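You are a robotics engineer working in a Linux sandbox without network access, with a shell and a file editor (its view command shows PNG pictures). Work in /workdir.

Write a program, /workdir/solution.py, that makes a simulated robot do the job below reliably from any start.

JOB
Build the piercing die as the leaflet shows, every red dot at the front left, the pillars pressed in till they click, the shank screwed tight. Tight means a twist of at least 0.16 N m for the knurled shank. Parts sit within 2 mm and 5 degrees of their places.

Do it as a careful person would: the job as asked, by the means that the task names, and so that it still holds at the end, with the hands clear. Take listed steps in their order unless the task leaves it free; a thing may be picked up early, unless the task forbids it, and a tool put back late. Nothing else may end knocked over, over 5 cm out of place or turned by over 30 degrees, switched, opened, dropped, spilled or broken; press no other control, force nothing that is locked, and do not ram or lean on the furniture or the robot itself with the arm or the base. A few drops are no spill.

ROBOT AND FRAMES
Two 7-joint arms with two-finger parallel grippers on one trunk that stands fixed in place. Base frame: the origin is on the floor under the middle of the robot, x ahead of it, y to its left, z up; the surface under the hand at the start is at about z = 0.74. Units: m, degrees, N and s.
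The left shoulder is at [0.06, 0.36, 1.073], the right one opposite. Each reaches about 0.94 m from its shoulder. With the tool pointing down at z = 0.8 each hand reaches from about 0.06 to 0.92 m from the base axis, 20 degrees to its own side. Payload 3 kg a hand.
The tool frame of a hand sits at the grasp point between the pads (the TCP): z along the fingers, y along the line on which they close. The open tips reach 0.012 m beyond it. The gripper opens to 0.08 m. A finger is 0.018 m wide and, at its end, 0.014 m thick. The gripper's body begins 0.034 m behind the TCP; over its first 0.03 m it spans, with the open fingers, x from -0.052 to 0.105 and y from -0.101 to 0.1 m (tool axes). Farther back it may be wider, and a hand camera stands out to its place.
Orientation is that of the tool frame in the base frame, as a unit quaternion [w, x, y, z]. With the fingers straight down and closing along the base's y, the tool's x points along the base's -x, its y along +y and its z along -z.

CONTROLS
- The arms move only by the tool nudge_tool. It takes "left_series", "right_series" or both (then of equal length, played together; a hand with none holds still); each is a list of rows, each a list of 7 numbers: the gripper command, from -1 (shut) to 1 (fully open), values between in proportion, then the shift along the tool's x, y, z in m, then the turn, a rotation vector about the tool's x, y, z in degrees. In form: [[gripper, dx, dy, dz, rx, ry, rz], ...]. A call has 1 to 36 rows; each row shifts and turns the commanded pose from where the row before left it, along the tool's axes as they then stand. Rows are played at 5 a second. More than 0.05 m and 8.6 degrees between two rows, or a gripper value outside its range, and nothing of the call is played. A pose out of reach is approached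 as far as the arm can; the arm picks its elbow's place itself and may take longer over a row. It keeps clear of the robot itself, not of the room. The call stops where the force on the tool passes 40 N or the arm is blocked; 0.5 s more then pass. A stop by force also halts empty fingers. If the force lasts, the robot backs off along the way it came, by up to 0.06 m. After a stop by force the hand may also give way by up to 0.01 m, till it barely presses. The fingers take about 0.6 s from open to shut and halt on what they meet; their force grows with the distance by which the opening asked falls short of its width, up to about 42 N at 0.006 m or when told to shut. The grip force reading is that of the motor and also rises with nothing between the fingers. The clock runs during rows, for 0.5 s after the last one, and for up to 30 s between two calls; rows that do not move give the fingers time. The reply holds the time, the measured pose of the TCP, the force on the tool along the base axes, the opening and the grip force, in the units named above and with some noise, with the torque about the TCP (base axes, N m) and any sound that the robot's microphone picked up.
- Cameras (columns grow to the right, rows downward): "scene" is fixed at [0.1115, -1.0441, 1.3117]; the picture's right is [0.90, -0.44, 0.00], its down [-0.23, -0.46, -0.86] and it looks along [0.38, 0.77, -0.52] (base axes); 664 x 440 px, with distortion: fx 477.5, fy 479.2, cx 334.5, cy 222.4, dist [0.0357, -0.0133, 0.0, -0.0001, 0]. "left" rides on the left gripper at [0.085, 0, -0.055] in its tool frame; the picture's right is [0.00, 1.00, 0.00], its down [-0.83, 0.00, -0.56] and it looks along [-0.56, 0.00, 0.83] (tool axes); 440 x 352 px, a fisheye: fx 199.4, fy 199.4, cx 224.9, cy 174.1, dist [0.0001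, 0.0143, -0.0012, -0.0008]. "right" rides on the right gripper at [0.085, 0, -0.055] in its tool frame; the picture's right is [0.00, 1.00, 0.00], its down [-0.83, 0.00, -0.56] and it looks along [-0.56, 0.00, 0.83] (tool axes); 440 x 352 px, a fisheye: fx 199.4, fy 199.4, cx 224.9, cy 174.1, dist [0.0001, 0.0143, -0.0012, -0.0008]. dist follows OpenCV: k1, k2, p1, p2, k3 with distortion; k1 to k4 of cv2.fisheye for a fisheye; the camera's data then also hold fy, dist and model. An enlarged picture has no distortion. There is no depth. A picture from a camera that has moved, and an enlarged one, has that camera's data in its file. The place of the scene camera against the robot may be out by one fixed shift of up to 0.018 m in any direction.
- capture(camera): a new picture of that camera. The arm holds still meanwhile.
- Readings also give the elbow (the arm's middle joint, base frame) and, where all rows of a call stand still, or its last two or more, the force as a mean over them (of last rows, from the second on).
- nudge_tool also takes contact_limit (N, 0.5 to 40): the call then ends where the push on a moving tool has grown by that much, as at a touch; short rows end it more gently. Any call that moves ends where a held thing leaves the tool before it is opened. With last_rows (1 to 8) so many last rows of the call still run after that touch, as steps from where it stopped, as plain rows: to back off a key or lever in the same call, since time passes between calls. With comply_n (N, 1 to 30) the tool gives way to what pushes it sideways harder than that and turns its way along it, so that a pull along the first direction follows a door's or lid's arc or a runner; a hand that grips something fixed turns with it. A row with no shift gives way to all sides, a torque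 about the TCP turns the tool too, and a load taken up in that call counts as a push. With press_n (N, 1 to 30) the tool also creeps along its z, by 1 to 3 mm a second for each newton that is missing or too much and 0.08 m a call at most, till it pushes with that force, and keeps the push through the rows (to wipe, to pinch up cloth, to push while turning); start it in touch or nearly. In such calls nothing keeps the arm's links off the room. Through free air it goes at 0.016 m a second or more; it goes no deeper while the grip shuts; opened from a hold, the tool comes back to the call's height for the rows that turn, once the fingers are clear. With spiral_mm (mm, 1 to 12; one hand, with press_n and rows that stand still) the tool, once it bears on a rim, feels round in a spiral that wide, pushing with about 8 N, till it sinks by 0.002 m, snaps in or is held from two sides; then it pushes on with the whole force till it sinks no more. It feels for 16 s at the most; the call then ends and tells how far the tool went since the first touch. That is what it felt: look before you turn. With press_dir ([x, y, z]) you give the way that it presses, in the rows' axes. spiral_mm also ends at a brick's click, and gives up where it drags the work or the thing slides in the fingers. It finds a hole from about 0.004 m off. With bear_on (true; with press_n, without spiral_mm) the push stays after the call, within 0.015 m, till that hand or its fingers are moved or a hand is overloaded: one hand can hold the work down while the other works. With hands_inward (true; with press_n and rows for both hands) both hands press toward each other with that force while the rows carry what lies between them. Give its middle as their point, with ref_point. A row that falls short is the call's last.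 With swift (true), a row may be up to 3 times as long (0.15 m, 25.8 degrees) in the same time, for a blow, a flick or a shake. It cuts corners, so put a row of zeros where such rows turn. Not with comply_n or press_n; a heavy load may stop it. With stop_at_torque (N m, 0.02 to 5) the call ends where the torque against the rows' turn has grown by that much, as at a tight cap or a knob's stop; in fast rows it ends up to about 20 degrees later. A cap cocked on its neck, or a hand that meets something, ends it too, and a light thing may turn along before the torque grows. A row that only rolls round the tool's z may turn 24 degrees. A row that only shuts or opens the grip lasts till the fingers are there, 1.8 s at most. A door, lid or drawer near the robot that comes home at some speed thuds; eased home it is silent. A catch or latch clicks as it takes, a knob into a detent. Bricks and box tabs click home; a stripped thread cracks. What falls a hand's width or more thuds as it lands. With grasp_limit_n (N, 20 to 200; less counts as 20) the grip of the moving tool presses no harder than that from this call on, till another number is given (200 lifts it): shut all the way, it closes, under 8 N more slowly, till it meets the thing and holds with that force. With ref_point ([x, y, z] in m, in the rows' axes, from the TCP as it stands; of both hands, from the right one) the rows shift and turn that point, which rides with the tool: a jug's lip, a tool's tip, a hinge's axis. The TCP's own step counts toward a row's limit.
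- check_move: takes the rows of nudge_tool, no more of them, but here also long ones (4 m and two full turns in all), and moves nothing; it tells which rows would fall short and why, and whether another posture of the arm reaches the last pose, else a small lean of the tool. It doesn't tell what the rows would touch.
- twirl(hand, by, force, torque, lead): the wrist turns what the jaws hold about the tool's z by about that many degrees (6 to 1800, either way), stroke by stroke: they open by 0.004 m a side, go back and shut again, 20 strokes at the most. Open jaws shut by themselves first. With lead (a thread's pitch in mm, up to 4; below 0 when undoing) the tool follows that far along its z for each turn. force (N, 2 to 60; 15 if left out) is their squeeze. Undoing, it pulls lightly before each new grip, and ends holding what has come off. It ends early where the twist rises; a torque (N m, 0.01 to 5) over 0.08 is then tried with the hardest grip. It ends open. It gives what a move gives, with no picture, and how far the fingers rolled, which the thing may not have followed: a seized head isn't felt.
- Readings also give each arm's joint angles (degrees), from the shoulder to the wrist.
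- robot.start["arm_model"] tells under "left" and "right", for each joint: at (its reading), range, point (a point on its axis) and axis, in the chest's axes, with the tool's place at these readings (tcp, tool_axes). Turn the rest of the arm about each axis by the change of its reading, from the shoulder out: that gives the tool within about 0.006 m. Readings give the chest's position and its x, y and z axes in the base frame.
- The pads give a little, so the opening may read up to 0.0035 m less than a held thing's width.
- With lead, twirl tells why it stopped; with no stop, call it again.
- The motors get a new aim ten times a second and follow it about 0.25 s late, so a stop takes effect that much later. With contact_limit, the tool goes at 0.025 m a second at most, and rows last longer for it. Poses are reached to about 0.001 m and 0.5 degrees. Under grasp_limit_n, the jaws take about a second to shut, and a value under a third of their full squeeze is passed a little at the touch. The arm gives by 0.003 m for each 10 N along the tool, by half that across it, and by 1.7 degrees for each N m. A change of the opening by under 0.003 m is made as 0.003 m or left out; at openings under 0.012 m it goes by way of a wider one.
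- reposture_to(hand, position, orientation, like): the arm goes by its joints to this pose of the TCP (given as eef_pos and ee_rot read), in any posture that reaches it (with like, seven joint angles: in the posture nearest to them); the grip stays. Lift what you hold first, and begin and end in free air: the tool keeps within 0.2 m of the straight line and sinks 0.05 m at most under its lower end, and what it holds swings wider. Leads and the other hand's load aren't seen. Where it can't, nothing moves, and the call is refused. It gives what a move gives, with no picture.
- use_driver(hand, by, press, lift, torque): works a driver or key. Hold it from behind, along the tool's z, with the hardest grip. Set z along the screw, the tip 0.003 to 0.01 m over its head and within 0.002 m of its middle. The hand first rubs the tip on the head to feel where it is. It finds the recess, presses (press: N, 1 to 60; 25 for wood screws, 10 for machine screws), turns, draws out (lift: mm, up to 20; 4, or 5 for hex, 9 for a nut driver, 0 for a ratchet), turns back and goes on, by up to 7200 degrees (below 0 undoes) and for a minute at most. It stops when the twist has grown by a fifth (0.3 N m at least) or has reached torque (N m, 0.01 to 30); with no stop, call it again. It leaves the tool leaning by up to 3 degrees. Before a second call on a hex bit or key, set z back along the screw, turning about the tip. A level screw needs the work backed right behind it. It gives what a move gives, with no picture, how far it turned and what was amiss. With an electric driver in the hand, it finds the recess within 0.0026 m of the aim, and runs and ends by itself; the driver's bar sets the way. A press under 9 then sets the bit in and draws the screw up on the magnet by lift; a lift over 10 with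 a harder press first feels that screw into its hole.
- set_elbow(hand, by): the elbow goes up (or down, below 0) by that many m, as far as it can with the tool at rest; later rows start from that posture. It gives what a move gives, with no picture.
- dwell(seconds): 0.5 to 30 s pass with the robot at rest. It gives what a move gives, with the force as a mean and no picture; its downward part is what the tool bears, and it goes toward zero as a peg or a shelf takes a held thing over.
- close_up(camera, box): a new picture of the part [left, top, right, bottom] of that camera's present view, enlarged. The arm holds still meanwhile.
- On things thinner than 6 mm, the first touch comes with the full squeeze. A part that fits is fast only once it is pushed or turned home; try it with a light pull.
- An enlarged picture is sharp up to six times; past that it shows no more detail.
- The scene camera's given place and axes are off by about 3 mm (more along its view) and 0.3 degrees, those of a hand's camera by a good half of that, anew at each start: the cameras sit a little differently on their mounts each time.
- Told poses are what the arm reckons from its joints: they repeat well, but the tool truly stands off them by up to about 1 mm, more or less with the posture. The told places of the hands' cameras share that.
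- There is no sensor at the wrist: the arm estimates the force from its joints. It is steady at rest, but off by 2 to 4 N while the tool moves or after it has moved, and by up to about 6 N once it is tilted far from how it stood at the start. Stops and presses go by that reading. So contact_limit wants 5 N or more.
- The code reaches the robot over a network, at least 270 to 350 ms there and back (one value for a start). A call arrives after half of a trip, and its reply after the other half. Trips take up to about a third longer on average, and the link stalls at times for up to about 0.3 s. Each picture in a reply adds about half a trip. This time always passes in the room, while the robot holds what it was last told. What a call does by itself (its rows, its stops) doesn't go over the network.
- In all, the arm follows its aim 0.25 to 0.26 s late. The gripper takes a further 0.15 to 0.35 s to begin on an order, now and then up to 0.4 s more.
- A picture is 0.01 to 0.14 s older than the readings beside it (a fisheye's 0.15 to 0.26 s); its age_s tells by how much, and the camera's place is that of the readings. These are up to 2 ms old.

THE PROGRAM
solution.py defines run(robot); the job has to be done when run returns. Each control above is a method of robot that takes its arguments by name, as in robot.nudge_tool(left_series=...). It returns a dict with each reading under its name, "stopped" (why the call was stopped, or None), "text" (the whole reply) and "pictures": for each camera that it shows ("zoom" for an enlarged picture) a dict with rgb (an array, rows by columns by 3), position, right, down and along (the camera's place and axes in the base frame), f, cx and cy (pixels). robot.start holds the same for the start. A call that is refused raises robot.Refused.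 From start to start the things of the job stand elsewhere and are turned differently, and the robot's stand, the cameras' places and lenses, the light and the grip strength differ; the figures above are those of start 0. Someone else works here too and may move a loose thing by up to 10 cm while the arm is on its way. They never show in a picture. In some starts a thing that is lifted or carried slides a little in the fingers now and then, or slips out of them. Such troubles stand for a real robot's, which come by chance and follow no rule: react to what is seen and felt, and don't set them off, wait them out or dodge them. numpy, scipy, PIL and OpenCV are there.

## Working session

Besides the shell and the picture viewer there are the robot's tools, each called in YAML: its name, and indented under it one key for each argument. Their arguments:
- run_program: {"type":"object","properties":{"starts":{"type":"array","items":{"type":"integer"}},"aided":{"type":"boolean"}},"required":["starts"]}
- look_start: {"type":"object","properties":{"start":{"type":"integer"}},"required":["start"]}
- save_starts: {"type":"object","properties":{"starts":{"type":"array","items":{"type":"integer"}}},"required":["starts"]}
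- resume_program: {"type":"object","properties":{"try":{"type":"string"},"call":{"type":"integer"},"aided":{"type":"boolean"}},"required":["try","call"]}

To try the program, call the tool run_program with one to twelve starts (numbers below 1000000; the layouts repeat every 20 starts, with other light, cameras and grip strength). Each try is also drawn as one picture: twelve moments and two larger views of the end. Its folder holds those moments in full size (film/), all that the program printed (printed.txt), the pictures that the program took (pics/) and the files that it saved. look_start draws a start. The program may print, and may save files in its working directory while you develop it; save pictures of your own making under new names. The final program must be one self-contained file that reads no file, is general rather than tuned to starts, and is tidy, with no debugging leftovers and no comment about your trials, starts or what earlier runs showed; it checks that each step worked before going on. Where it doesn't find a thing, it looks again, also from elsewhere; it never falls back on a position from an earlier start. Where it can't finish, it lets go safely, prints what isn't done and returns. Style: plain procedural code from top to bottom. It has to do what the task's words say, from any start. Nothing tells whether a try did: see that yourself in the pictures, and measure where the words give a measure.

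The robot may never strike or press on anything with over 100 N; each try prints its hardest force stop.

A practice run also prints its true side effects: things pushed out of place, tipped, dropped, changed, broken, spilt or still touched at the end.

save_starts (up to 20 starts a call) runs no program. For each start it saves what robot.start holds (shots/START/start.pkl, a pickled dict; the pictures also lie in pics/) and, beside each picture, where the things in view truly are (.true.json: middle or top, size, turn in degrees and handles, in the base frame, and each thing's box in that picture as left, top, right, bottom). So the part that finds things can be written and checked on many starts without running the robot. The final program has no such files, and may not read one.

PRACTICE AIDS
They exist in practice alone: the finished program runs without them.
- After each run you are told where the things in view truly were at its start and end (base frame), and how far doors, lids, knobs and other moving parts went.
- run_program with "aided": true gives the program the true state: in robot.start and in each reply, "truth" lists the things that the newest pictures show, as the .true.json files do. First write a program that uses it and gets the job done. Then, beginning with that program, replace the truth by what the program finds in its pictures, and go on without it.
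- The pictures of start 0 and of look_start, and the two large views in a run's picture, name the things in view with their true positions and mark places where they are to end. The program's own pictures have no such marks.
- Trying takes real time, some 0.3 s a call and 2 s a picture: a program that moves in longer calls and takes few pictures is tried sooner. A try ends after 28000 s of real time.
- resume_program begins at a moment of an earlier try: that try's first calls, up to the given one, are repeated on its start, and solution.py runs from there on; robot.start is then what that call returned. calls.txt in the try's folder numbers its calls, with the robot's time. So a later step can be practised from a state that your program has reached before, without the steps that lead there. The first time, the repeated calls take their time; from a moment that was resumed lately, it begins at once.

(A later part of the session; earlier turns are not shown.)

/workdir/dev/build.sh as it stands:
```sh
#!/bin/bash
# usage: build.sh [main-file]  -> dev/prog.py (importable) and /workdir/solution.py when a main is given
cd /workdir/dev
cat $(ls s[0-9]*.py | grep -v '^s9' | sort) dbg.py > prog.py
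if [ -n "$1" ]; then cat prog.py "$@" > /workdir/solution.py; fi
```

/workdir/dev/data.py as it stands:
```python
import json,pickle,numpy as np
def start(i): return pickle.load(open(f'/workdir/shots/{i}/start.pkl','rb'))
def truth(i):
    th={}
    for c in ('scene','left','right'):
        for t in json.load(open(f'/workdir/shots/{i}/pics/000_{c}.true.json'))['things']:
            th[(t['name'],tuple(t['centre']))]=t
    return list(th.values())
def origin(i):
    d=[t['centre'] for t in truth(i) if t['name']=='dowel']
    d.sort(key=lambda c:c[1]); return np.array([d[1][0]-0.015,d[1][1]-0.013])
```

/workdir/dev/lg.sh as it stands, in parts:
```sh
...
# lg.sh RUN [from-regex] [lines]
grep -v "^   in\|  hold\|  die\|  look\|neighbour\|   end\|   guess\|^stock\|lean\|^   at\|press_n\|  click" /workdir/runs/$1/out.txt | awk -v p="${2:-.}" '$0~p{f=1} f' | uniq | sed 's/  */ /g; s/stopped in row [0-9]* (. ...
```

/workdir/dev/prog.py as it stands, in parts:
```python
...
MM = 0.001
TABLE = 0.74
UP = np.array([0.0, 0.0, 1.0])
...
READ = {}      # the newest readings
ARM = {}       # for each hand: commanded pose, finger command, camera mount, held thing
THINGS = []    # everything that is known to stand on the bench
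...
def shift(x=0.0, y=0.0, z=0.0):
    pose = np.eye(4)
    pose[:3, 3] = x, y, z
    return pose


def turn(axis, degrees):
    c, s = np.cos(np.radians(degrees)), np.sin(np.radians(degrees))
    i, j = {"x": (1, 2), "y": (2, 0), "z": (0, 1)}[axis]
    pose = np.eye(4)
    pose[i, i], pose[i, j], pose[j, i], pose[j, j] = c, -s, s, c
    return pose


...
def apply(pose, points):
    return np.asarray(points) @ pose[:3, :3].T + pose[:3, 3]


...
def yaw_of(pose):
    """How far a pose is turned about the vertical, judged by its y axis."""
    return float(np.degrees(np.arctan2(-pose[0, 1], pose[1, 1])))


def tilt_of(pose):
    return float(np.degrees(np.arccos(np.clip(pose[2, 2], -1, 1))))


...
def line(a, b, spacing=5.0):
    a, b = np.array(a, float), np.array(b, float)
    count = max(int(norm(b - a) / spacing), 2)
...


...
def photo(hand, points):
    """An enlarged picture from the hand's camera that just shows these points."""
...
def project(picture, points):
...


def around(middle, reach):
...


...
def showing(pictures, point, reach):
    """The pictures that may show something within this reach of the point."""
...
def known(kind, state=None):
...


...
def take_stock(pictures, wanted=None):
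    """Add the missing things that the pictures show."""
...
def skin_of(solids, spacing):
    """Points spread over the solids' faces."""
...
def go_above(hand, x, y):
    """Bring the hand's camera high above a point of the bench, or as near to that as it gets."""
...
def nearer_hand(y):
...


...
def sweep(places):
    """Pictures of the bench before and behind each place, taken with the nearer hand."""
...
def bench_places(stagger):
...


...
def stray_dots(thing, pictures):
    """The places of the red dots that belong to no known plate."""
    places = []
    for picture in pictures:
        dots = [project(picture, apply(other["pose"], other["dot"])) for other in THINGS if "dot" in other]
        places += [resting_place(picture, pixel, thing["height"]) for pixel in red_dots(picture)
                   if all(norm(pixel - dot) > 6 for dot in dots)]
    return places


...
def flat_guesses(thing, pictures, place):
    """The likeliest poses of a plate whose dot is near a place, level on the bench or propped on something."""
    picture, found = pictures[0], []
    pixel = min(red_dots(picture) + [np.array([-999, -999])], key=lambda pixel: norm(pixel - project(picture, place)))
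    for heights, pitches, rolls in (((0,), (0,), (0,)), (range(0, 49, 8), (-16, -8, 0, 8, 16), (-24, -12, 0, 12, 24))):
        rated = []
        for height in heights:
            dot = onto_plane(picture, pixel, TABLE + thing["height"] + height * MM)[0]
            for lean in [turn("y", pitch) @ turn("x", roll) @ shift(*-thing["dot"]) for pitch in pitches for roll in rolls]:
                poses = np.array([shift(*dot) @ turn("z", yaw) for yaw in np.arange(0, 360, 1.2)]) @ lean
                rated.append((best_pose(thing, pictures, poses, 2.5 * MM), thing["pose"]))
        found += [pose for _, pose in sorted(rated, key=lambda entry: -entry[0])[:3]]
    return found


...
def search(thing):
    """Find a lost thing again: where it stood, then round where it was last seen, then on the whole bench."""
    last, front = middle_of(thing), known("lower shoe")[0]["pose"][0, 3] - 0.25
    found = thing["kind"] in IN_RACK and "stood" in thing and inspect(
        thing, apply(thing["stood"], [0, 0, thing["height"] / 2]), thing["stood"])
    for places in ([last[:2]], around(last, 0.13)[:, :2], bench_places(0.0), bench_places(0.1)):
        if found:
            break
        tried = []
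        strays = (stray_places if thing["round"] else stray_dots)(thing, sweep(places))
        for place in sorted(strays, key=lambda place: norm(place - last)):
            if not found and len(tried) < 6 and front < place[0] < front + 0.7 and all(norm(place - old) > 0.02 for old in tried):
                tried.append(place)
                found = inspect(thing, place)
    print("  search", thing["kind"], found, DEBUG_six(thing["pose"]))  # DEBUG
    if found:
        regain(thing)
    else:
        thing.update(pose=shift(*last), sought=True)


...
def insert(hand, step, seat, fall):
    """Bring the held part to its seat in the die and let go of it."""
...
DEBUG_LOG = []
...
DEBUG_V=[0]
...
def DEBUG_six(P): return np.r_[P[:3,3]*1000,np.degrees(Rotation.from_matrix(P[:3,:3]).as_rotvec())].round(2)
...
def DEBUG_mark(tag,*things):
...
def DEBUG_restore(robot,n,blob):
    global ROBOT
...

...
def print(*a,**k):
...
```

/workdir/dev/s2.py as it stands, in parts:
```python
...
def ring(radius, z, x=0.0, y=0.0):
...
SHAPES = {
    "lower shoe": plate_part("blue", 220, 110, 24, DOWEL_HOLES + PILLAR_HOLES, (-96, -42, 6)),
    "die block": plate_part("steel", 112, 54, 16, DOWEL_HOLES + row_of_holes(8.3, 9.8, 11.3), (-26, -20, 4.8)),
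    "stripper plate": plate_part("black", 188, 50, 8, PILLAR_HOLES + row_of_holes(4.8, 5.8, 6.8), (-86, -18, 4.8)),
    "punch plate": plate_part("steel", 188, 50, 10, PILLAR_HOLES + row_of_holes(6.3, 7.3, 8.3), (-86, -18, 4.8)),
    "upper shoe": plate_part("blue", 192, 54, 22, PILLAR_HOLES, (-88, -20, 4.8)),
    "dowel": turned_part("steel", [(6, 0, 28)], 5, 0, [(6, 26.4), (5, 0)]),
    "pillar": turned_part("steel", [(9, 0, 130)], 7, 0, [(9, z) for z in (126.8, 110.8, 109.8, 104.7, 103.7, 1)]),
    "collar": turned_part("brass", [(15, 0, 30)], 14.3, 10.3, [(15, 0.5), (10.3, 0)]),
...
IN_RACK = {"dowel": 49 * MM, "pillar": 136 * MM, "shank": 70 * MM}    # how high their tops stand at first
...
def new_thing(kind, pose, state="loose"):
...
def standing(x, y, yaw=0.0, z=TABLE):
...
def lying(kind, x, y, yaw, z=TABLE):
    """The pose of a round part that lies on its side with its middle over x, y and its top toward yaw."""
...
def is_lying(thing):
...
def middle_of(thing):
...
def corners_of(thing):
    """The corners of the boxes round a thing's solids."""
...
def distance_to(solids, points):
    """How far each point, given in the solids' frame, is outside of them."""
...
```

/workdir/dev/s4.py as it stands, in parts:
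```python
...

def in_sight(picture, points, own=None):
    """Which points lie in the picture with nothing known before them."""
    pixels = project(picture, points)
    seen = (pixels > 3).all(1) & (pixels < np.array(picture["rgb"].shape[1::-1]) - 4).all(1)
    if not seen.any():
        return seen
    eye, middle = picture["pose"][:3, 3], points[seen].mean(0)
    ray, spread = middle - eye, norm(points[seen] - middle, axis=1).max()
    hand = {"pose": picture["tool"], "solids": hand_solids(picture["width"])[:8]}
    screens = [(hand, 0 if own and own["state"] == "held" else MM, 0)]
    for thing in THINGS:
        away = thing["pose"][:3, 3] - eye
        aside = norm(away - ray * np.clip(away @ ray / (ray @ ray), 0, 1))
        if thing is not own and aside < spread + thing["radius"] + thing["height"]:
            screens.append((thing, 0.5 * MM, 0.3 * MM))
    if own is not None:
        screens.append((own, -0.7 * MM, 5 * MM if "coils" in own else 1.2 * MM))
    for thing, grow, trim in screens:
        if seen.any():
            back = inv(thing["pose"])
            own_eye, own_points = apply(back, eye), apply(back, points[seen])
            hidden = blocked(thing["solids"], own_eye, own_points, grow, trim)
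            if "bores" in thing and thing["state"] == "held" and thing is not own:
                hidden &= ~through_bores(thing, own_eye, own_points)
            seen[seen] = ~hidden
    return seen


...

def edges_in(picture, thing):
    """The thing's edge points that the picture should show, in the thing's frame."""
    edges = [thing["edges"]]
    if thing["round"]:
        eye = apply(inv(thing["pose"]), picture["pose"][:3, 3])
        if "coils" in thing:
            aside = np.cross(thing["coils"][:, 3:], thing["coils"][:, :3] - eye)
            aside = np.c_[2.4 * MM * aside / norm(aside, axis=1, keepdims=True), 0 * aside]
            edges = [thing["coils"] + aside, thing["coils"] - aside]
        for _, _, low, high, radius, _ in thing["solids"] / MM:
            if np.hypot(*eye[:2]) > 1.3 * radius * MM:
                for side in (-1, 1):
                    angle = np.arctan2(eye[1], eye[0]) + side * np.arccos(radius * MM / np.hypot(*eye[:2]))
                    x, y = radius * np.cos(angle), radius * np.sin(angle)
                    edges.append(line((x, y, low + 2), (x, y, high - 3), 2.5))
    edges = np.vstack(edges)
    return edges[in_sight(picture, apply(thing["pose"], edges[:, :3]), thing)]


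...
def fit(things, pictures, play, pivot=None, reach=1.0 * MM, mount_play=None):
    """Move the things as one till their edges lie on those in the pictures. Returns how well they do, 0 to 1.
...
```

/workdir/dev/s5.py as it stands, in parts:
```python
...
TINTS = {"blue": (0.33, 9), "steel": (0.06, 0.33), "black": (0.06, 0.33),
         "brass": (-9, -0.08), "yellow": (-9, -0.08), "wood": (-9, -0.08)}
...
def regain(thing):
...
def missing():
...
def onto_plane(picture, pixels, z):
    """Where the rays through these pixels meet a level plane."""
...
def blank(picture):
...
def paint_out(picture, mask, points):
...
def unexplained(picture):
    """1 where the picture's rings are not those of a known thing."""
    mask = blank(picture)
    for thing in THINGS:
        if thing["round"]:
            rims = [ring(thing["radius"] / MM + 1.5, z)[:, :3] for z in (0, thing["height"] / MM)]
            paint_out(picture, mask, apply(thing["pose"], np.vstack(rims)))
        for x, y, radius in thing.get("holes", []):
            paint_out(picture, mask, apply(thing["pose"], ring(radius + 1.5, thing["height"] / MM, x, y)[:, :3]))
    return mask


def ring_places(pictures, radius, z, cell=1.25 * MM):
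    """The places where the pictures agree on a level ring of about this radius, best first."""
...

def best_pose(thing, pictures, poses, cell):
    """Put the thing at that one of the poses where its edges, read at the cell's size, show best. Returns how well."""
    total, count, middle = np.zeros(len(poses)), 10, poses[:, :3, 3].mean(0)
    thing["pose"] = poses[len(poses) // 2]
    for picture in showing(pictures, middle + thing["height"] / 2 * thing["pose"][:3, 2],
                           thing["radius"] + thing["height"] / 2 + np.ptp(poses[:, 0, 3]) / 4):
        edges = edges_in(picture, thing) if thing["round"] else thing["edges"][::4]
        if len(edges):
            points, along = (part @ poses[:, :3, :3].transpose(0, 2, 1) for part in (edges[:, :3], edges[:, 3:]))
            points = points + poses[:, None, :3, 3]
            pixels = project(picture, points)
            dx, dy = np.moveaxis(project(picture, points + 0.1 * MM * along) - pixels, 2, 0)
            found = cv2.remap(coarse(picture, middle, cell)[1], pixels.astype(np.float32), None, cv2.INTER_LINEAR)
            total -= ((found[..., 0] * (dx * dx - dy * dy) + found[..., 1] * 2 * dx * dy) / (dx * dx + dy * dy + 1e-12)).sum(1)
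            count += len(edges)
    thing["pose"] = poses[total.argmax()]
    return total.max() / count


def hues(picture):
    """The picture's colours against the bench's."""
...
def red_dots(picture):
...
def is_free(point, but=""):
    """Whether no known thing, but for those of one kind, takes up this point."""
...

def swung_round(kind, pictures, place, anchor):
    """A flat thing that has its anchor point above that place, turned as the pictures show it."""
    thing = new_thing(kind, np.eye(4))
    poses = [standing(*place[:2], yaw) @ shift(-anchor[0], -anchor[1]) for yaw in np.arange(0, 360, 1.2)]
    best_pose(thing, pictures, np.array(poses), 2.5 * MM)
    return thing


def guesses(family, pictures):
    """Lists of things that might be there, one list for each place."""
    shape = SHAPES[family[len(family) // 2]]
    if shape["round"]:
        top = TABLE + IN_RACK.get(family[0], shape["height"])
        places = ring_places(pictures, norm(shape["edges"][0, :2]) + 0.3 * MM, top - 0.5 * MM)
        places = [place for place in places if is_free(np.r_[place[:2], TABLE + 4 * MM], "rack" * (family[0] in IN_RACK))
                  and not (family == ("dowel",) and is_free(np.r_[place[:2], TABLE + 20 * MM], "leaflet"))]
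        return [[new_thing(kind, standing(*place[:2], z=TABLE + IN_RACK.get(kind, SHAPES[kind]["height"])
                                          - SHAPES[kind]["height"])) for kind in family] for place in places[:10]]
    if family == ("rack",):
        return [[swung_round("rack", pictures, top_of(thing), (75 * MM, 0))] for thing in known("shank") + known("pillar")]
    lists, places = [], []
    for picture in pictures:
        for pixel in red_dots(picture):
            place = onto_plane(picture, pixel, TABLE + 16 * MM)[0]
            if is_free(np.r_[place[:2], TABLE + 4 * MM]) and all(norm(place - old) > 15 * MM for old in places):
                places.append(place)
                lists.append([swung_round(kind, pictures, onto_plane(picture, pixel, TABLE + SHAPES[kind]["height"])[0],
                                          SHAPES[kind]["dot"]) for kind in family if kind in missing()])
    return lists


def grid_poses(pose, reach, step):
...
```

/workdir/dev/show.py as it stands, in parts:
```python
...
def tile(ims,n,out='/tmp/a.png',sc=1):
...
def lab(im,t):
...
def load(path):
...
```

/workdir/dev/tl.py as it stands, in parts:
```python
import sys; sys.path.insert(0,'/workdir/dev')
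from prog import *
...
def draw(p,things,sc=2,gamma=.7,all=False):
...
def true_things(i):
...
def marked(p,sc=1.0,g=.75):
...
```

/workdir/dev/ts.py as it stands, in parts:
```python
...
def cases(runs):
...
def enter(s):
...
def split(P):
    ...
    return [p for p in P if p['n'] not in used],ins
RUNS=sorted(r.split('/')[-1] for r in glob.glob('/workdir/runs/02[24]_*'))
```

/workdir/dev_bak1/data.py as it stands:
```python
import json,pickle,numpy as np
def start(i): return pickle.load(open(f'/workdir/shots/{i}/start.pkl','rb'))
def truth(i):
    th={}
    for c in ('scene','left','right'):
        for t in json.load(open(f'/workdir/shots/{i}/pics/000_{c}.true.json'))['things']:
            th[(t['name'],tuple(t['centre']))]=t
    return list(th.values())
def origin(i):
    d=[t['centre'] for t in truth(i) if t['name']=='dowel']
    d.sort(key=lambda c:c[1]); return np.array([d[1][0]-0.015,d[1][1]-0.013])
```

View /tmp/a.png

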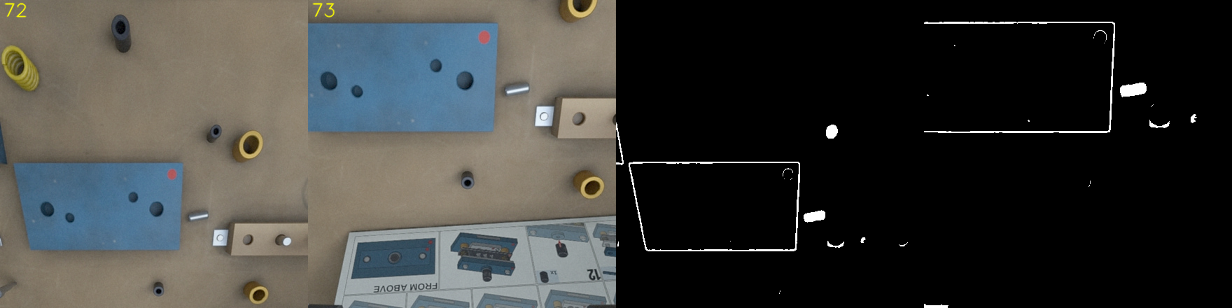

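```bash
cd /workdir/dev; grep stock /workdir/runs/024_start131/out.txt | tr ')' '\n' | grep -i "button\|stock"; grep -A45 "DROPPED dowel" /workdir/runs/024_start131/out.txt | grep guess | sed -n 20,26p; python3 - <<'E'
import sys; sys.path.insert(0,'/workdir/dev')
from tl import *
import re,glob
# survey errors against truth in all runs
for r in sorted(glob.glob('/workdir/runs/02[24]_*')):
    i=int(r.split('start')[1])%20; line=[l for l in open(r+'/out.txt') if l.startswith('stock')][0]
    T=true_things(i); S=eval(line[line.index('] ')+2:].replace('np.float64',''))
    bad=[(k,p,s) for k,p,s in S if any(t['kind']==k for t in T) and min(norm(t['pose'][:2,3]-p) for t in T if t['kind']==k)>.005]
    print(r[-3:],line[:line.index('] ')+1],bad,sorted([(s,k) for k,p,s in S])[:3])
L=load('/workdir/runs/024_start131')
tile([marked(L[i],.7) for i in (80,81)],4)
E
```

```text
stock [] [('lower shoe', [0.526, -0.14], 0.62
, ('small button', [0.645, -0.062], 0.52
, ('large button', [0.347, -0.103], 0.51
, ('medium button', [0.886, -0.979], 0.3
   guess 0.19 0.51 [533.7  -7.4 749.8] [ 0.05 -0.05  1.  ]
   guess 0.22 0.51 [532.5  -3.2 747.1] [-0.17  0.99  0.03]
   guess 0.27 0.63 [533.6  -2.  746.7] [-0.1   0.98  0.15]
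   guess 0.12 0.18 [522.5  -2.  748.9] [ 0.97  0.2  -0.16]
   guess 0.23 0.64 [533.9  -2.6 744.2] [-0.28  0.96  0.03]
   guess 0.21 0.51 [532.5  -3.2 746.9] [ 0.18 -0.98 -0.03]
   guess 0.07 0.05 [ 587.7 -148.   778.1] [0.02 0.07 1.  ]
101 stock [] [] [(0.51, 'collar'), (0.51, 'small punch'), (0.54, 'spring')]
106 stock [] [] [(0.41, 'pillar'), (0.45, 'spring'), (0.47, 'pillar')]
118 stock [] [] [(0.49, 'pillar'), (0.51, 'spring'), (0.52, 'medium punch')]
122 stock [] [] [(0.47, 'small punch'), (0.48, 'medium punch'), (0.48, 'spring')]
124 stock [] [] [(0.48, 'spring'), (0.49, 'large punch'), (0.51, 'spring')]
127 stock [] [] [(0.47, 'large punch'), (0.47, 'spring'), (0.49, 'spring')]
129 stock [] [] [(0.47, 'pillar'), (0.49, 'spring'), (0.49, 'spring')]
131 stock [] [('small button', [0.645, -0.062], 0.52), ('medium button', [0.886, -0.979], 0.3)] [(0.3, 'medium button'), (0.38, 'medium punch'), (0.41, 'large punch')]
133 stock [] [] [(0.43, 'pillar'), (0.44, 'medium button'), (0.47, 'large punch')]
```

View /tmp/a.png

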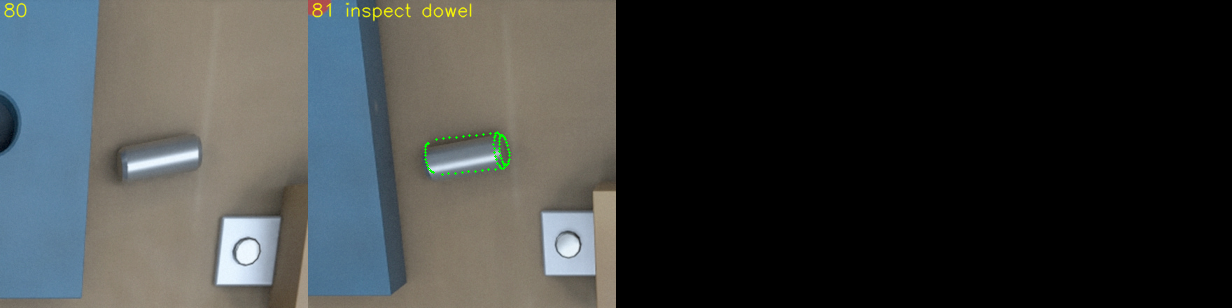

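```bash
cd /workdir/dev; cat > tv.py <<'E'
from tl import *
import glob
def survey_pictures(run):
    S=pickle.load(open(f'/workdir/runs/{run}/states.pkl','rb')); DEBUG_restore(None,0,S[0][-1]); t0=READ['time']
    L=[p for p in load('/workdir/runs/'+run) if p['time']<=t0 and p['f']<700]
    for p in L: p['pose']=p['told']@ARM[p['hand']]['mount']
    THINGS[:]=known('lower shoe')+known('leaflet'); return L
if __name__=='__main__':
    L=survey_pictures(sys.argv[1]); print(len(L),[(p['hand'][0],round(p['f'])) for p in L]); prog.DEBUG_V[0]=1
    take_stock(L,['small button'])
    ims=[]
    for xy in eval(sys.argv[2]):
        for p in showing(L,np.r_[xy,.76],0)[:8]:
            u=project(p,np.r_[xy,.756]).astype(int); c=np.pad(p['rgb'],((30,30),(30,30),(0,0)))[u[1]:u[1]+60,u[0]:u[0]+60]
            ims.append(lab(cv2.resize(c,None,fx=2.6,fy=2.6,interpolation=cv2.INTER_CUBIC),f"{p['n']}{p['hand'][0]}"))
    tile(ims,8)
E
python3 tv.py 024_start131 "[(.437,.009),(.643,-.06),(.886,-.979)]"
```

```text
57 [('r', 353), ('r', 440), ('l', 351), ('l', 439), ('l', 354), ('l', 441), ('l', 354), ('l', 442), ('l', 352), ('l', 440), ('l', 353), ('l', 439), ('r', 353), ('r', 441), ('r', 354), ('r', 441), ('r', 353), ('r', 440), ('r', 352), ('r', 440), ('r', 353), ('r', 440), ('r', 353), ('r', 441), ('r', 353), ('r', 440), ('r', 354), ('r', 440), ('l', 631), ('l', 678), ('r', 628), ('l', 353), ('l', 441), ('l', 353), ('l', 440), ('l', 353), ('l', 439), ('l', 353), ('l', 440), ('l', 355), ('l', 442), ('r', 354), ('r', 441), ('r', 354), ('r', 441), ('r', 352), ('r', 440), ('r', 352), ('r', 439), ('r', 354), ('r', 440), ('r', 352), ('r', 440), ('r', 353), ('r', 440), ('r', 364), ('r', 453)]
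    [ 0.567 -0.443] [] [array([-0.165, -0.736,  0.113], dtype=float32)]
    [ 0.442 -0.288] [] [array([ 0.341, -0.6  , -0.027], dtype=float32)]
    [ 0.437 -0.441] [('small button', 0.24)] [array([ 0.322, -0.678, -0.034], dtype=float32)]
    [ 0.567 -0.396] [] [array([-0.162, -0.541,  0.098], dtype=float32)]
    [0.65  0.095] [] [array([-0.45 , -0.584,  0.163], dtype=float32)]
    [ 0.347 -0.105] [('small button', 0.35), ('medium button', 0.37), ('large button', 0.48)] [array([ 0.218, -0.541, -0.06 ], dtype=float32)]
    [0.452 0.052] [] [array([-0.365, -0.561,  0.159], dtype=float32)]
    [ 0.377 -0.222] [] [array([-0.091, -0.563,  0.025], dtype=float32)]
    [ 0.644 -0.062] [('small button', 0.5), ('medium button', 0.51), ('large button', 0.42)] [array([ 0.215, -0.248, -0.061], dtype=float32)]
    [0.664 0.342] [('medium button', 0.27), ('large button', 0.27)] [array([ 0.022, -0.49 ,  0.005], dtype=float32)]
```

View /tmp/a.png

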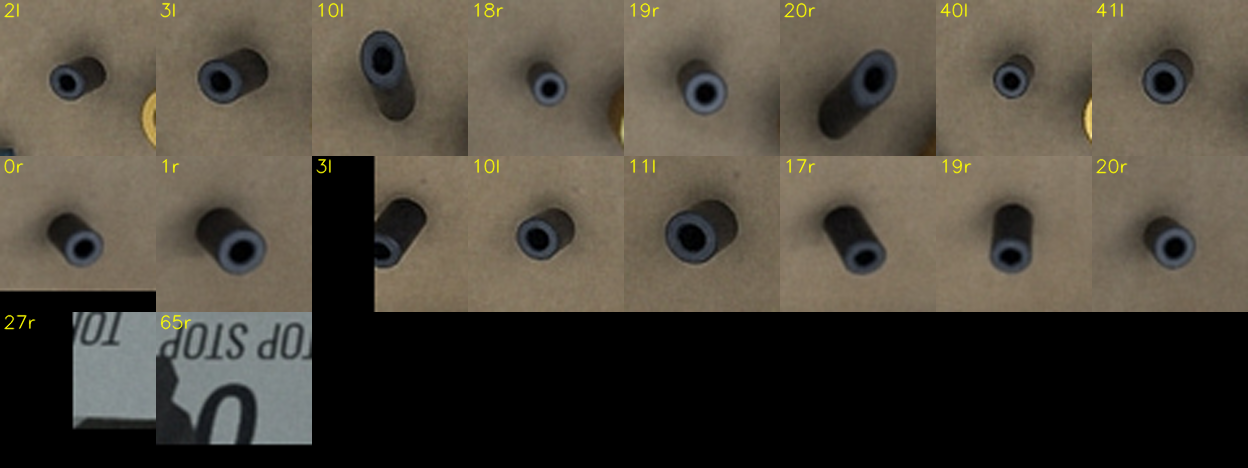

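```bash
cd /workdir/dev; cp -r /workdir/dev /workdir/dev_bak2; python3 - <<'E'
s=open('s4.py').read()
s=s.replace('''def in_sight(picture, points, own=None):
    """Which points lie in the picture with nothing known before them."""''','''def in_sight(picture, points, own=None, others=THINGS):
    """Which points lie in the picture with nothing known before them."""''')
s=s.replace('''    for thing in THINGS:
        away = thing["pose"][:3, 3] - eye''','''    for thing in others:
        away = thing["pose"][:3, 3] - eye''')
s=s.replace('def edges_in(picture, thing):','def edges_in(picture, thing, others=THINGS):').replace('edges[:, :3]), thing)]','edges[:, :3]), thing, others)]')
open('s4.py','w').write(s)
s=open('s2.py').read()
s=s.replace("(126.8, 110.8, 109.8, 104.7, 103.7, 1)","(126.8, 110.8, 109.8, 104.7, 103.7, 18, 1)")
open('s2.py','w').write(s)
s=open('s5.py').read()
s=s.replace('def best_pose(thing, pictures, poses, cell):','def best_pose(thing, pictures, poses, cell, others=THINGS):')
s=s.replace('''        edges = edges_in(picture, thing) if thing["round"] else thing["edges"][::4]
''','''        edges = edges_in(picture, thing, others) if thing["round"] else thing["edges"][::4]
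        edges = edges[::len(edges) // 100 + 1]
''')
a=s.index('    shape = SHAPES[family[len(family) // 2]]'); b=s.index('    if family == ("rack",):')
s=s[:a]+'''    if SHAPES[family[0]]["round"]:
        places, top = [], IN_RACK.get(family[0], SHAPES[family[0]]["height"])
        for kind in set(family) & set(missing()):
            rings = ring_places(pictures, norm(SHAPES[kind]["edges"][0, :2]) + 0.3 * MM, TABLE + top - 0.5 * MM)
            rings = [place for place in rings if is_at_hand(place)
                     and is_free(np.r_[place[:2], TABLE + 4 * MM], "rack" * (kind in IN_RACK))
                     and not (kind == "dowel" and is_free(np.r_[place[:2], TABLE + 20 * MM], "leaflet"))]
            places += [place for place in rings[:8] if all(norm(place - old) > 3 * MM for old in places)]
        return [[new_thing(kind, standing(*place[:2], z=TABLE + IN_RACK.get(kind, SHAPES[kind]["height"])
                                          - SHAPES[kind]["height"])) for kind in family] for place in places]
'''+s[b:]
s=s.replace("for kind in set(family) & set(missing()):","for kind in filter(missing().count, family):")
s=s.replace('''def swung_round''','''def is_at_hand(place):
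    """Whether the place lies on the stretch of bench round the lower shoe."""
    dx, dy = place[:2] - known("lower shoe")[0]["pose"][:2, 3]
    return -0.28 < dx < 0.42 and abs(dy) < 0.72


def swung_round''')
open('s5.py','w').write(s)
E
cat > s7b.py <<'E'
# ---------------------------------------------------------------- finding a thing that was moved or has fallen

def terrain(points, ball=0.0):
    """How high a ball's lowest point comes to rest at each point, on the bench or on what stands there."""
    heights = np.full(len(points), TABLE)
    for thing in THINGS:
        near = (np.abs(points[:, :2] - thing["pose"][:2, 3]) < 1.2 * thing["radius"] + ball).all(1)
        if thing["state"] != "held" and thing["pose"][2, 2] > 0.95 and near.any():
            own = apply(inv(thing["pose"]), np.c_[points[near, :2], np.full(near.sum(), thing["pose"][2, 3])])
            for x, y, _, high, a, b in thing["solids"]:
                gap = np.maximum(distance_to([(x, y, -1, 1, a, b)], own), 0)
                top = thing["pose"][2, 3] + high + np.sqrt(np.maximum(ball ** 2 - gap ** 2, 0)) - ball
                heights[near] = np.maximum(heights[near], np.where(gap <= ball, top, TABLE))
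    return heights


def tinted(picture, colour):
    """Two masks: where the picture has this colour, and where no known thing could account for that."""
    red, _, blue = np.moveaxis(hues(picture), 2, 0)
    low, high = TINTS[colour]
    telling = blank(picture)
    for thing in THINGS:
        alike = TINTS[thing.get("colour", colour)] == TINTS[colour]
        for solid in thing["solids"] + np.array([0, 0, 0, 1, 1.5, 0]) * MM:
            if alike:
                paint_out(picture, telling, apply(thing["pose"], skin_of([solid], max(solid[4:].max() / 3, 5 * MM))))
        if not alike and thing.get("colour") == "blue":
            corners = corners_of(thing)[:8]
            for wall in ((0, 1, 2, 3), (4, 5, 6, 7), (0, 1, 4, 5), (2, 3, 6, 7)):
                middle = corners[list(wall)].mean(0)
                facing = (picture["pose"][:3, 3] - middle) @ (middle - middle_of(thing)) > 0
                rim = corners[list(wall if facing else wall[1::2])]
                paint_out(picture, telling, np.vstack([around(corner, 2 * MM) for corner in rim]))
        for x, y, radius in thing.get("holes", []):
            paint_out(picture, telling, apply(thing["pose"], ring(radius + 1, thing["height"] / MM, x, y)[:, :3]))
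    mask = np.float32((blue - red > low) & (blue - red < high)) * telling
    mask = cv2.morphologyEx(cv2.morphologyEx(mask, cv2.MORPH_OPEN, np.ones((3, 3))), cv2.MORPH_CLOSE, np.ones((5, 5)))
    return mask, telling


def resting_place(picture, pixel, height):
    """Where a point that shows at this pixel would be, if it is this high over what lies under it."""
    ray = np.vstack([onto_plane(picture, pixel, TABLE + height + z * MM) for z in range(140, -1, -2)])
    return ray[np.argmax(ray[:, 2] < terrain(ray) + height + MM)]


def stray_places(thing, pictures):
    """The places where a patch of about the round thing's colour and size shows, each with its doubtfulness."""
    places = []
    for picture in pictures:
        mask = tinted(picture, thing["colour"])[0]
        _, _, stats, middles = cv2.connectedComponentsWithStats(np.uint8(mask))
        for (left, top, width, height, area), pixel in zip(stats[1:], middles[1:]):
            scale = picture["f"] / apply(inv(picture["pose"]), onto_plane(picture, pixel, TABLE))[0, 2]
            share = area / (scale ** 2 * thing["width"] * thing["height"])
            inside = min(left, top) > 0 and left + width < mask.shape[1] and top + height < mask.shape[0]
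            if inside and 0.1 < share < 3 and max(width, height) < 1.5 * scale * (thing["height"] + thing["width"]):
                places.append((0.15 * abs(np.log(share / 0.9)), resting_place(picture, pixel, thing["radius"])))
    for plate in THINGS:
        if "dot" in plate and TINTS[plate["colour"]] == TINTS[thing["colour"]]:
            places += [(0.4, apply(plate["pose"], [x * (plate["radius"] - 0.03), 0, plate["height"] + thing["radius"]]))
                       for x in np.linspace(-1, 1, int(plate["radius"] / 0.02))]
    return places


def stray_dots(thing, pictures):
    """The places of the red dots that belong to no known plate."""
    places = []
    for picture in pictures:
        dots = [project(picture, apply(other["pose"], other["dot"])) for other in THINGS if "dot" in other]
        places += [(0, resting_place(picture, pixel, thing["height"])) for pixel in red_dots(picture)
                   if all(norm(pixel - dot) > 6 for dot in dots)]
    return places


def overlap(thing, pictures, masks):
    """How well the round thing's outline agrees with the patch of its colour: 0 to 1, a half if that tells nothing."""
    shares = []
    for picture, (mask, telling) in zip(pictures, masks):
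        outside = blank(picture)
        for solid in thing["solids"]:
            paint_out(picture, outside, apply(thing["pose"], skin_of([solid], 4 * MM)))
        inside, patch = 1 - outside, mask * (cv2.erode(outside, np.ones((25, 25))) == 0)
        untold = (inside * (1 - telling)).sum()
        shares.append(((patch * inside).sum() + 0.5 * untold) / (np.maximum(patch, inside).sum() + 1))
    return float(np.mean(shares))


def at_rest(thing, poses, yaw):
    """These poses of a part that lies toward yaw, raised and tilted so that they rest on what is under them."""
    reach = max(thing["height"] / 2 - 0.7 * thing["radius"], MM)
    along = np.array([np.cos(np.radians(yaw)), np.sin(np.radians(yaw)), 0])
    steps = np.linspace(0.05, 1, int(reach / 0.008) + 2) * reach
    middles = poses[:, :3, 3] + poses[:, :3, 2] * thing["height"] / 2
    back, front = (terrain((middles[:, None] + side * steps[:, None] * along).reshape(-1, 3), thing["radius"] - 2.5 * MM)
                   .reshape(len(poses), -1) - TABLE for side in (-1, 1))
    slopes = ((front[:, None] - back[..., None]) / (steps + steps[:, None])).reshape(len(poses), -1)
    rises = np.repeat(back, len(steps), 1) + slopes * np.repeat(steps, len(steps))
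    best = np.arange(len(poses)), rises.argmax(1)
    tilts = Rotation.from_rotvec(np.arctan(slopes[best])[:, None] * np.cross(along, UP)).as_matrix()
    rested = poses.copy()
    rested[:, :3, :3] = tilts @ poses[:, :3, :3]
    rested[:, :3, 3] = middles + rises[best][:, None] * UP - rested[:, :3, 2] * thing["height"] / 2
    return rested


def round_guesses(thing, pictures, place):
    """The likeliest poses of a round thing near a place: standing, sunk in a hole or lying."""
    reach, step = 18 * MM + thing["height"] / 4, 1.2 * MM + thing["height"] / 100
    upright = grid_poses(standing(*place[:2]), reach + thing["height"] / 4, step)
    upright[:, 2, 3] = terrain(upright[:, :3, 3])
    holes = [apply(other["pose"], [x * MM, y * MM, other["height"]]) for other in THINGS
             for x, y, radius in other.get("bores", []) if radius * MM > thing["solids"][0, 4]]
    sunk = [shift(*hole[:2], z) for hole in holes if norm((hole - place)[:2]) < reach + thing["height"] / 4
            for z in np.arange(TABLE, hole[2], 2 * MM)]
    found = []
    for poses in [upright] + [np.array(sunk)] * bool(sunk):
        best_pose(thing, pictures, poses, step, ())
        found.append(thing["pose"])
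    rated = []
    for yaw in np.arange(0, 360 if len(thing["solids"]) > 1 else 180, np.degrees(3 * step / (thing["height"] + 0.01))):
        poses = at_rest(thing, grid_poses(lying(thing["kind"], *place[:2], yaw), reach, step), yaw)
        rated.append((best_pose(thing, pictures, poses, step, ()), thing["pose"]))
    best = [pose for _, pose in sorted(rated, key=lambda entry: -entry[0])[:4]]
    return found + best + [flipped(thing, pose) for pose in best if thing["kind"] == "pillar"]


def flat_guesses(thing, pictures, place):
    """The likeliest poses of a plate whose dot is near a place, level on the bench or propped on something."""
    picture, found = pictures[0], []
    pixel = min(red_dots(picture) + [np.array([-999, -999])], key=lambda pixel: norm(pixel - project(picture, place)))
    for heights, pitches, rolls in (((0,), (0,), (0,)), (range(0, 49, 8), (-16, -8, 0, 8, 16), (-24, -12, 0, 12, 24))):
        rated = []
        for height in heights:
            dot = onto_plane(picture, pixel, TABLE + thing["height"] + height * MM)[0]
            for lean in [turn("y", pitch) @ turn("x", roll) @ shift(*-thing["dot"]) for pitch in pitches for roll in rolls]:
                poses = np.array([shift(*dot) @ turn("z", yaw) for yaw in np.arange(0, 360, 1.2)]) @ lean
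                rated.append((best_pose(thing, pictures, poses, 2.5 * MM), thing["pose"]))
        found += [pose for _, pose in sorted(rated, key=lambda entry: -entry[0])[:3]]
    return found


def flipped(thing, pose):
    return pose @ shift(z=thing["height"]) @ turn("x", 180)


def settle(thing):
    """Take a thing that is all but level, on the bench or on something, to be just so."""
    middle, axis = middle_of(thing), thing["pose"][:3, 2]
    floor = terrain(middle[None])[0]
    if is_lying(thing):
        rest = lying(thing["kind"], *middle[:2], np.degrees(np.arctan2(axis[1], axis[0])), floor)
    else:
        rest = standing(*middle[:2], yaw_of(thing["pose"]), floor)
    miss = apply(rest, [0, 0, thing["height"] / 2])[2] - middle[2]
    if abs(miss) < 3.5 * MM and norm(rest[:3, 2] - axis) < 2.5 * MM / max(thing["height"] / 2, thing["radius"]):
        thing["pose"] = rest


def rate_poses(thing, pictures, poses, play):
    """Fit the thing from each of the poses and leave it at the best. Returns how good that is."""
    masks, rated = thing["round"] and [tinted(picture, thing["colour"]) for picture in pictures], []
    for pose in poses:
        thing["pose"] = pose
        for near in (2.5 * MM, 1.2 * MM):
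            score = fit([thing], pictures, play, pivot=shift(*middle_of(thing)), reach=near)
        cover = overlap(thing, pictures, masks) if masks else 0.5
        cover = cover if is_lying(thing) or thing["colour"] != "steel" else min(2 * cover, 0.6)
        rated.append((score * (0.5 + cover), thing["pose"]))
        print("   guess", round(score, 2), round(cover, 2), (middle_of(thing) * 1000).round(1), thing["pose"][:3, 2].round(2))  # DEBUG
    score, thing["pose"] = max(rated, key=lambda entry: entry[0])
    return score


def inspect(thing, place, former=None):
    """Look closely at a place from two sides. Returns how surely the thing is there, and gives it the pose."""
    hand, pictures = nearer_hand(place[1]), []
    reach = thing["height"] / 2 + 0.04 if thing["round"] else thing["radius"] * 2
    for aside in (-0.08, 0.08):
        go_above(hand, place[0] - aside / 3, place[1] + aside)
        pictures.append(photo(hand, around(place, reach)))
    if former is not None:
        score = rate_poses(thing, pictures, [former], [2, 2, 0, 0, 0, 0])
    else:
        poses = (round_guesses if thing["round"] else flat_guesses)(thing, pictures, place)
        score = rate_poses(thing, pictures, poses, [2, 2, 2, 3, 3, 3])
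        settle(thing)
    DEBUG_mark("inspect " + thing["kind"], thing); DEBUG_LOG[-1]["place"] = place  # DEBUG
    print("  inspect", (place * 1000).round(), round(score, 2), READ["time"])  # DEBUG
    return score


def search(thing):
    """Find a lost thing again: where it stood, then round where it was last seen, then on the whole bench."""
    last, best = middle_of(thing), (0.0, None)
    if thing["kind"] in IN_RACK and "stood" in thing:
        best = inspect(thing, apply(thing["stood"], [0, 0, thing["height"] / 2]), thing["stood"]), thing["pose"]
    rounds = [last[:2]], around(last, 0.13)[:, :2], bench_places(0.0), bench_places(0.1)
    for places, enough, limit in zip(rounds, (0.48, 0.48, 0.42, 0.38), (0.4, 0.6, 1.5, 1.5)):
        if best[0] > enough:
            break
        tried = []
        strays = (stray_places if thing["round"] else stray_dots)(thing, sweep(places))
        for doubt, place in sorted(((doubt + norm(place - last), place) for doubt, place in strays), key=lambda entry: entry[0]):
            if best[0] < 0.48 and doubt < limit and len(tried) < 7 and is_at_hand(place) \
                    and all(norm(place - old) > 0.02 for old in tried):
                tried.append(place)
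                best = max(best, (inspect(thing, place), thing["pose"]), key=lambda entry: entry[0])
    if best[0] > 0.34:
        thing["pose"] = best[1]
        regain(thing)
    else:
        thing.update(pose=shift(*last), sought=True)
    print("  search", thing["kind"], round(best[0], 2), DEBUG_six(thing["pose"]))  # DEBUG
E
./build.sh; cat > ts2.py <<'E'
from ts import *
import time,io,contextlib
sel=eval(sys.argv[1]); ims=[]
for i,(run,s,P) in enumerate(cases(RUNS if len(sys.argv)<3 else sys.argv[2:])):
    if i not in sel: continue
    t=enter(s); sw,ins=split(P); last=middle_of(t)
    st=sorted(((d+norm(p-last),p) for d,p in (stray_places if t['round'] else stray_dots)(t,sw) if is_at_hand(p)),key=lambda e:e[0]) if sw else []
    out=[]; best=None
    for a,b in ins:
        if 'stood' in t and norm(b['place']-apply(t['stood'],[0,0,t['height']/2]))<1e-4: former=[t['stood']]
        else: former=None
        t0=time.time()
        with contextlib.redirect_stdout(io.StringIO()):
            poses=former or (round_guesses if t['round'] else flat_guesses)(t,[a,b],b['place'])
            sc=rate_poses(t,[a,b],poses,[2,2,0,0,0,0] if former else [2,2,2,3,3,3])
        if not former: settle(t)
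        out.append(f"{'F' if former else ''}{sc:.2f}({time.time()-t0:.0f}s)")
        if best is None or sc>best[0]: best=(sc,t['pose'],b)
    t['pose']=best[1]
    rank=[k for k,(d,p) in enumerate(st) if norm((p-middle_of(t))[:2])<.03+t['radius']+t['height']/2][:1]
    print(i,run[-3:],t['kind'],*out,(middle_of(t)*1000).round(),round(tilt_of(t['pose'])),'rank',rank,[round(d,2) for d,_ in st[:3]],flush=True)
    ims.append(lab(cv2.resize(draw(best[2],[t],1),None,fx=.47,fy=.47,interpolation=cv2.INTER_AREA) if 0 else cv2.resize(draw(best[2],[t],2),None,fx=.235,fy=.235,interpolation=cv2.INTER_AREA),f"{i} {best[0]:.2f}"))
tile(ims,8)
E
python3 ts2.py "range(46)" 2>&1 | cut -c1-150
```

```text
0 106 large button 0.51(1s) [349. -91. 753.] 0 rank [0] [np.float64(0.1), np.float64(0.11), np.float64(0.51)]
1 118 large button 0.67(1s) [ 450. -339.  750.] 90 rank [0] [np.float64(0.07), np.float64(0.08), np.float64(0.46)]
2 118 large button 0.47(1s) [ 501. -176.  746.] 88 rank [0] [np.float64(0.16), np.float64(0.16), np.float64(0.55)]
3 118 stripper plate 0.65(2s) [514.  71. 744.] 0 rank [0] [np.float64(0.09), np.float64(0.09)]
4 118 medium punch 0.52(3s) [ 739. -633.  747.] 84 rank [0] [np.float64(0.09), np.float64(0.09), np.float64(0.74)]
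5 122 dowel 0.68(1s) [614.  20. 775.] 6 rank [0] [np.float64(0.09), np.float64(0.1), np.float64(0.53)]
6 122 dowel F0.09(0s) 0.70(1s) [605.  13. 776.] 90 rank [0] [np.float64(0.1), np.float64(0.1), np.float64(0.45)]
7 122 die block 0.70(2s) [686. -24. 749.] 3 rank [0] [np.float64(0.07), np.float64(0.07), np.float64(0.27)]
8 122 medium button 0.64(1s) [ 458. -178.  748.] 90 rank [0] [np.float64(0.06), np.float64(0.07), np.float64(0.5)]
9 122 large button 0.11(1s) 0.75(1s) [439.   5. 750.] 90 rank [0] [np.float64(0.13), np.float64(0.13), np.float64(0.54)]
10 122 pillar F0.08(0s) 0.37(4s) [543.  73. 749.] 90 rank [0] [np.float64(0.18), np.float64(0.63), np.float64(0.65)]
11 122 collar 0.82(1s) [549. -28. 755.] 0 rank [0] [np.float64(0.01), np.float64(0.02)]
12 122 stripper plate 0.62(1s) [458. 265. 744.] 0 rank [0] [np.float64(0.14), np.float64(0.15)]
13 122 medium punch 0.53(2s) 0.52(3s) [ 493. -239.  768.] 0 rank [0] [np.float64(0.22), np.float64(0.23), np.float64(0.46)]
14 122 shank F0.02(0s) 0.62(2s) [ 621. -332.  766.] 0 rank [0] [np.float64(0.22), np.float64(0.22), np.float64(0.47)]
15 124 dowel F0.09(0s) 0.37(1s) 0.21(1s) 0.46(1s) [664.  -3. 746.] 90 rank [0] [np.float64(0.1), np.float64(0.11), np.float64(0.56)]
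16 124 dowel F0.01(0s) 0.46(1s) [ 604. -158.  770.] 90 rank [0] [np.float64(0.09), np.float64(0.09), np.float64(0.59)]
17 124 die block 0.69(1s) [531. -39. 748.] 0 rank [0] [np.float64(0.08), np.float64(0.08), np.float64(0.29)]
18 124 large button 0.12(1s) 0.15(1s) 0.70(1s) [ 712. -245.  750.] 90 rank [0] [np.float64(0.11), np.float64(0.11), np.float64(0.47)]
19 124 pillar F0.05(0s) 0.73(4s) [692. -12. 765.] 104 rank [0] [np.float64(0.12), np.float64(0.13), np.float64(0.56)]
20 124 pillar F0.61(0s) [665. 223. 811.] 0 rank [] []
21 124 pillar F0.10(0s) 0.70(4s) [573. 131. 749.] 90 rank [0] [np.float64(0.19), np.float64(0.42), np.float64(0.43)]
22 124 pillar F0.04(0s) 0.77(4s) [691. -20. 753.] 94 rank [0] [np.float64(0.02), np.float64(0.03), np.float64(0.52)]
23 127 dowel F0.05(0s) 0.68(1s) [720.   7. 784.] 0 rank [0] [np.float64(0.13), np.float64(0.15), np.float64(0.57)]
24 127 small button 0.18(1s) 0.70(1s) [ 761. -166.  747.] 90 rank [0] [np.float64(0.1), np.float64(0.1), np.float64(0.54)]
25 127 small button 0.26(1s) 0.08(1s) 0.60(1s) [ 756. -148.  747.] 90 rank [0] [np.float64(0.13), np.float64(0.13), np.float64(0.53)]
26 127 medium button 0.52(1s) 0.39(1s) [ 750. -230.  753.] 0 rank [0] [np.float64(0.11), np.float64(0.12), np.float64(0.46)]
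27 127 large button 0.50(1s) [ 669. -118.  774.] 90 rank [0] [np.float64(0.16), np.float64(0.17), np.float64(0.43)]
28 127 pillar F0.04(0s) 0.56(4s) [ 676. -116.  812.] 1 rank [0] [np.float64(0.28), np.float64(0.28), np.float64(0.48)]
29 127 pillar F0.03(0s) 0.56(4s) [ 722. -104.  829.] 0 rank [0] [np.float64(0.22), np.float64(0.22), np.float64(0.48)]
30 127 pillar F0.03(0s) 0.58(4s) [ 676. -115.  812.] 0 rank [0] [np.float64(0.22), np.float64(0.22), np.float64(0.48)]
31 127 pillar F0.04(0s) 0.58(4s) [ 722. -104.  829.] 0 rank [0] [np.float64(0.21), np.float64(0.22), np.float64(0.48)]
32 127 pillar F0.03(0s) 0.57(4s) [ 722. -104.  829.] 0 rank [0] [np.float64(0.22), np.float64(0.22), np.float64(0.48)]
33 127 pillar F0.04(0s) 0.58(4s) [ 722. -104.  829.] 0 rank [0] [np.float64(0.22), np.float64(0.22), np.float64(0.48)]
34 129 dowel F0.09(0s) 0.40(1s) [ 477. -111.  746.] 90 rank [0] [np.float64(0.12), np.float64(0.12), np.float64(0.62)]
35 129 dowel F0.11(0s) 0.42(1s) [550. -82. 741.] 85 rank [0] [np.float64(0.1), np.float64(0.1), np.float64(0.62)]
36 129 die block 0.70(1s) [ 450. -103.  748.] 0 rank [0] [np.float64(0.05), np.float64(0.05)]
37 131 dowel F0.11(0s) 0.11(1s) 0.24(1s) 0.23(1s) 0.40(1s) 0.08(1s) 0.08(1s) [535.  -2. 746.] 90 rank [0] [np.float64(0.13), np.float64(0.14), np.floa
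38 131 small button 0.11(1s) 0.56(1s) [623. -89. 747.] 90 rank [0] [np.float64(0.15), np.float64(0.15), np.float64(0.16)]
39 131 pillar F0.07(0s) 0.16(4s) 0.15(4s) 0.36(4s) 0.17(3s) [566.  12. 805.] 0 rank [0] [np.float64(0.12), np.float64(0.12), np.float64(0.13)]
40 133 small button 0.54(1s) [ 413. -377.  747.] 90 rank [0] [np.float64(0.19), np.float64(0.41), np.float64(0.45)]
41 133 large button 0.51(1s) [ 604. -205.  753.] 0 rank [0] [np.float64(0.1), np.float64(0.11), np.float64(0.47)]
42 133 large button 0.59(1s) [ 699. -221.  753.] 0 rank [0] [np.float64(0.13), np.float64(0.13), np.float64(0.51)]
43 133 pillar F0.15(0s) 0.38(4s) [567.  40. 835.] 0 rank [0] [np.float64(0.34), np.float64(0.34), np.float64(0.66)]
44 133 collar 0.66(1s) [496.   1. 755.] 90 rank [0] [np.float64(0.15), np.float64(0.15)]
45 133 stripper plate 0.54(2s) [ 514. -153.  744.] 0 rank [0] [np.float64(0.18)]
```

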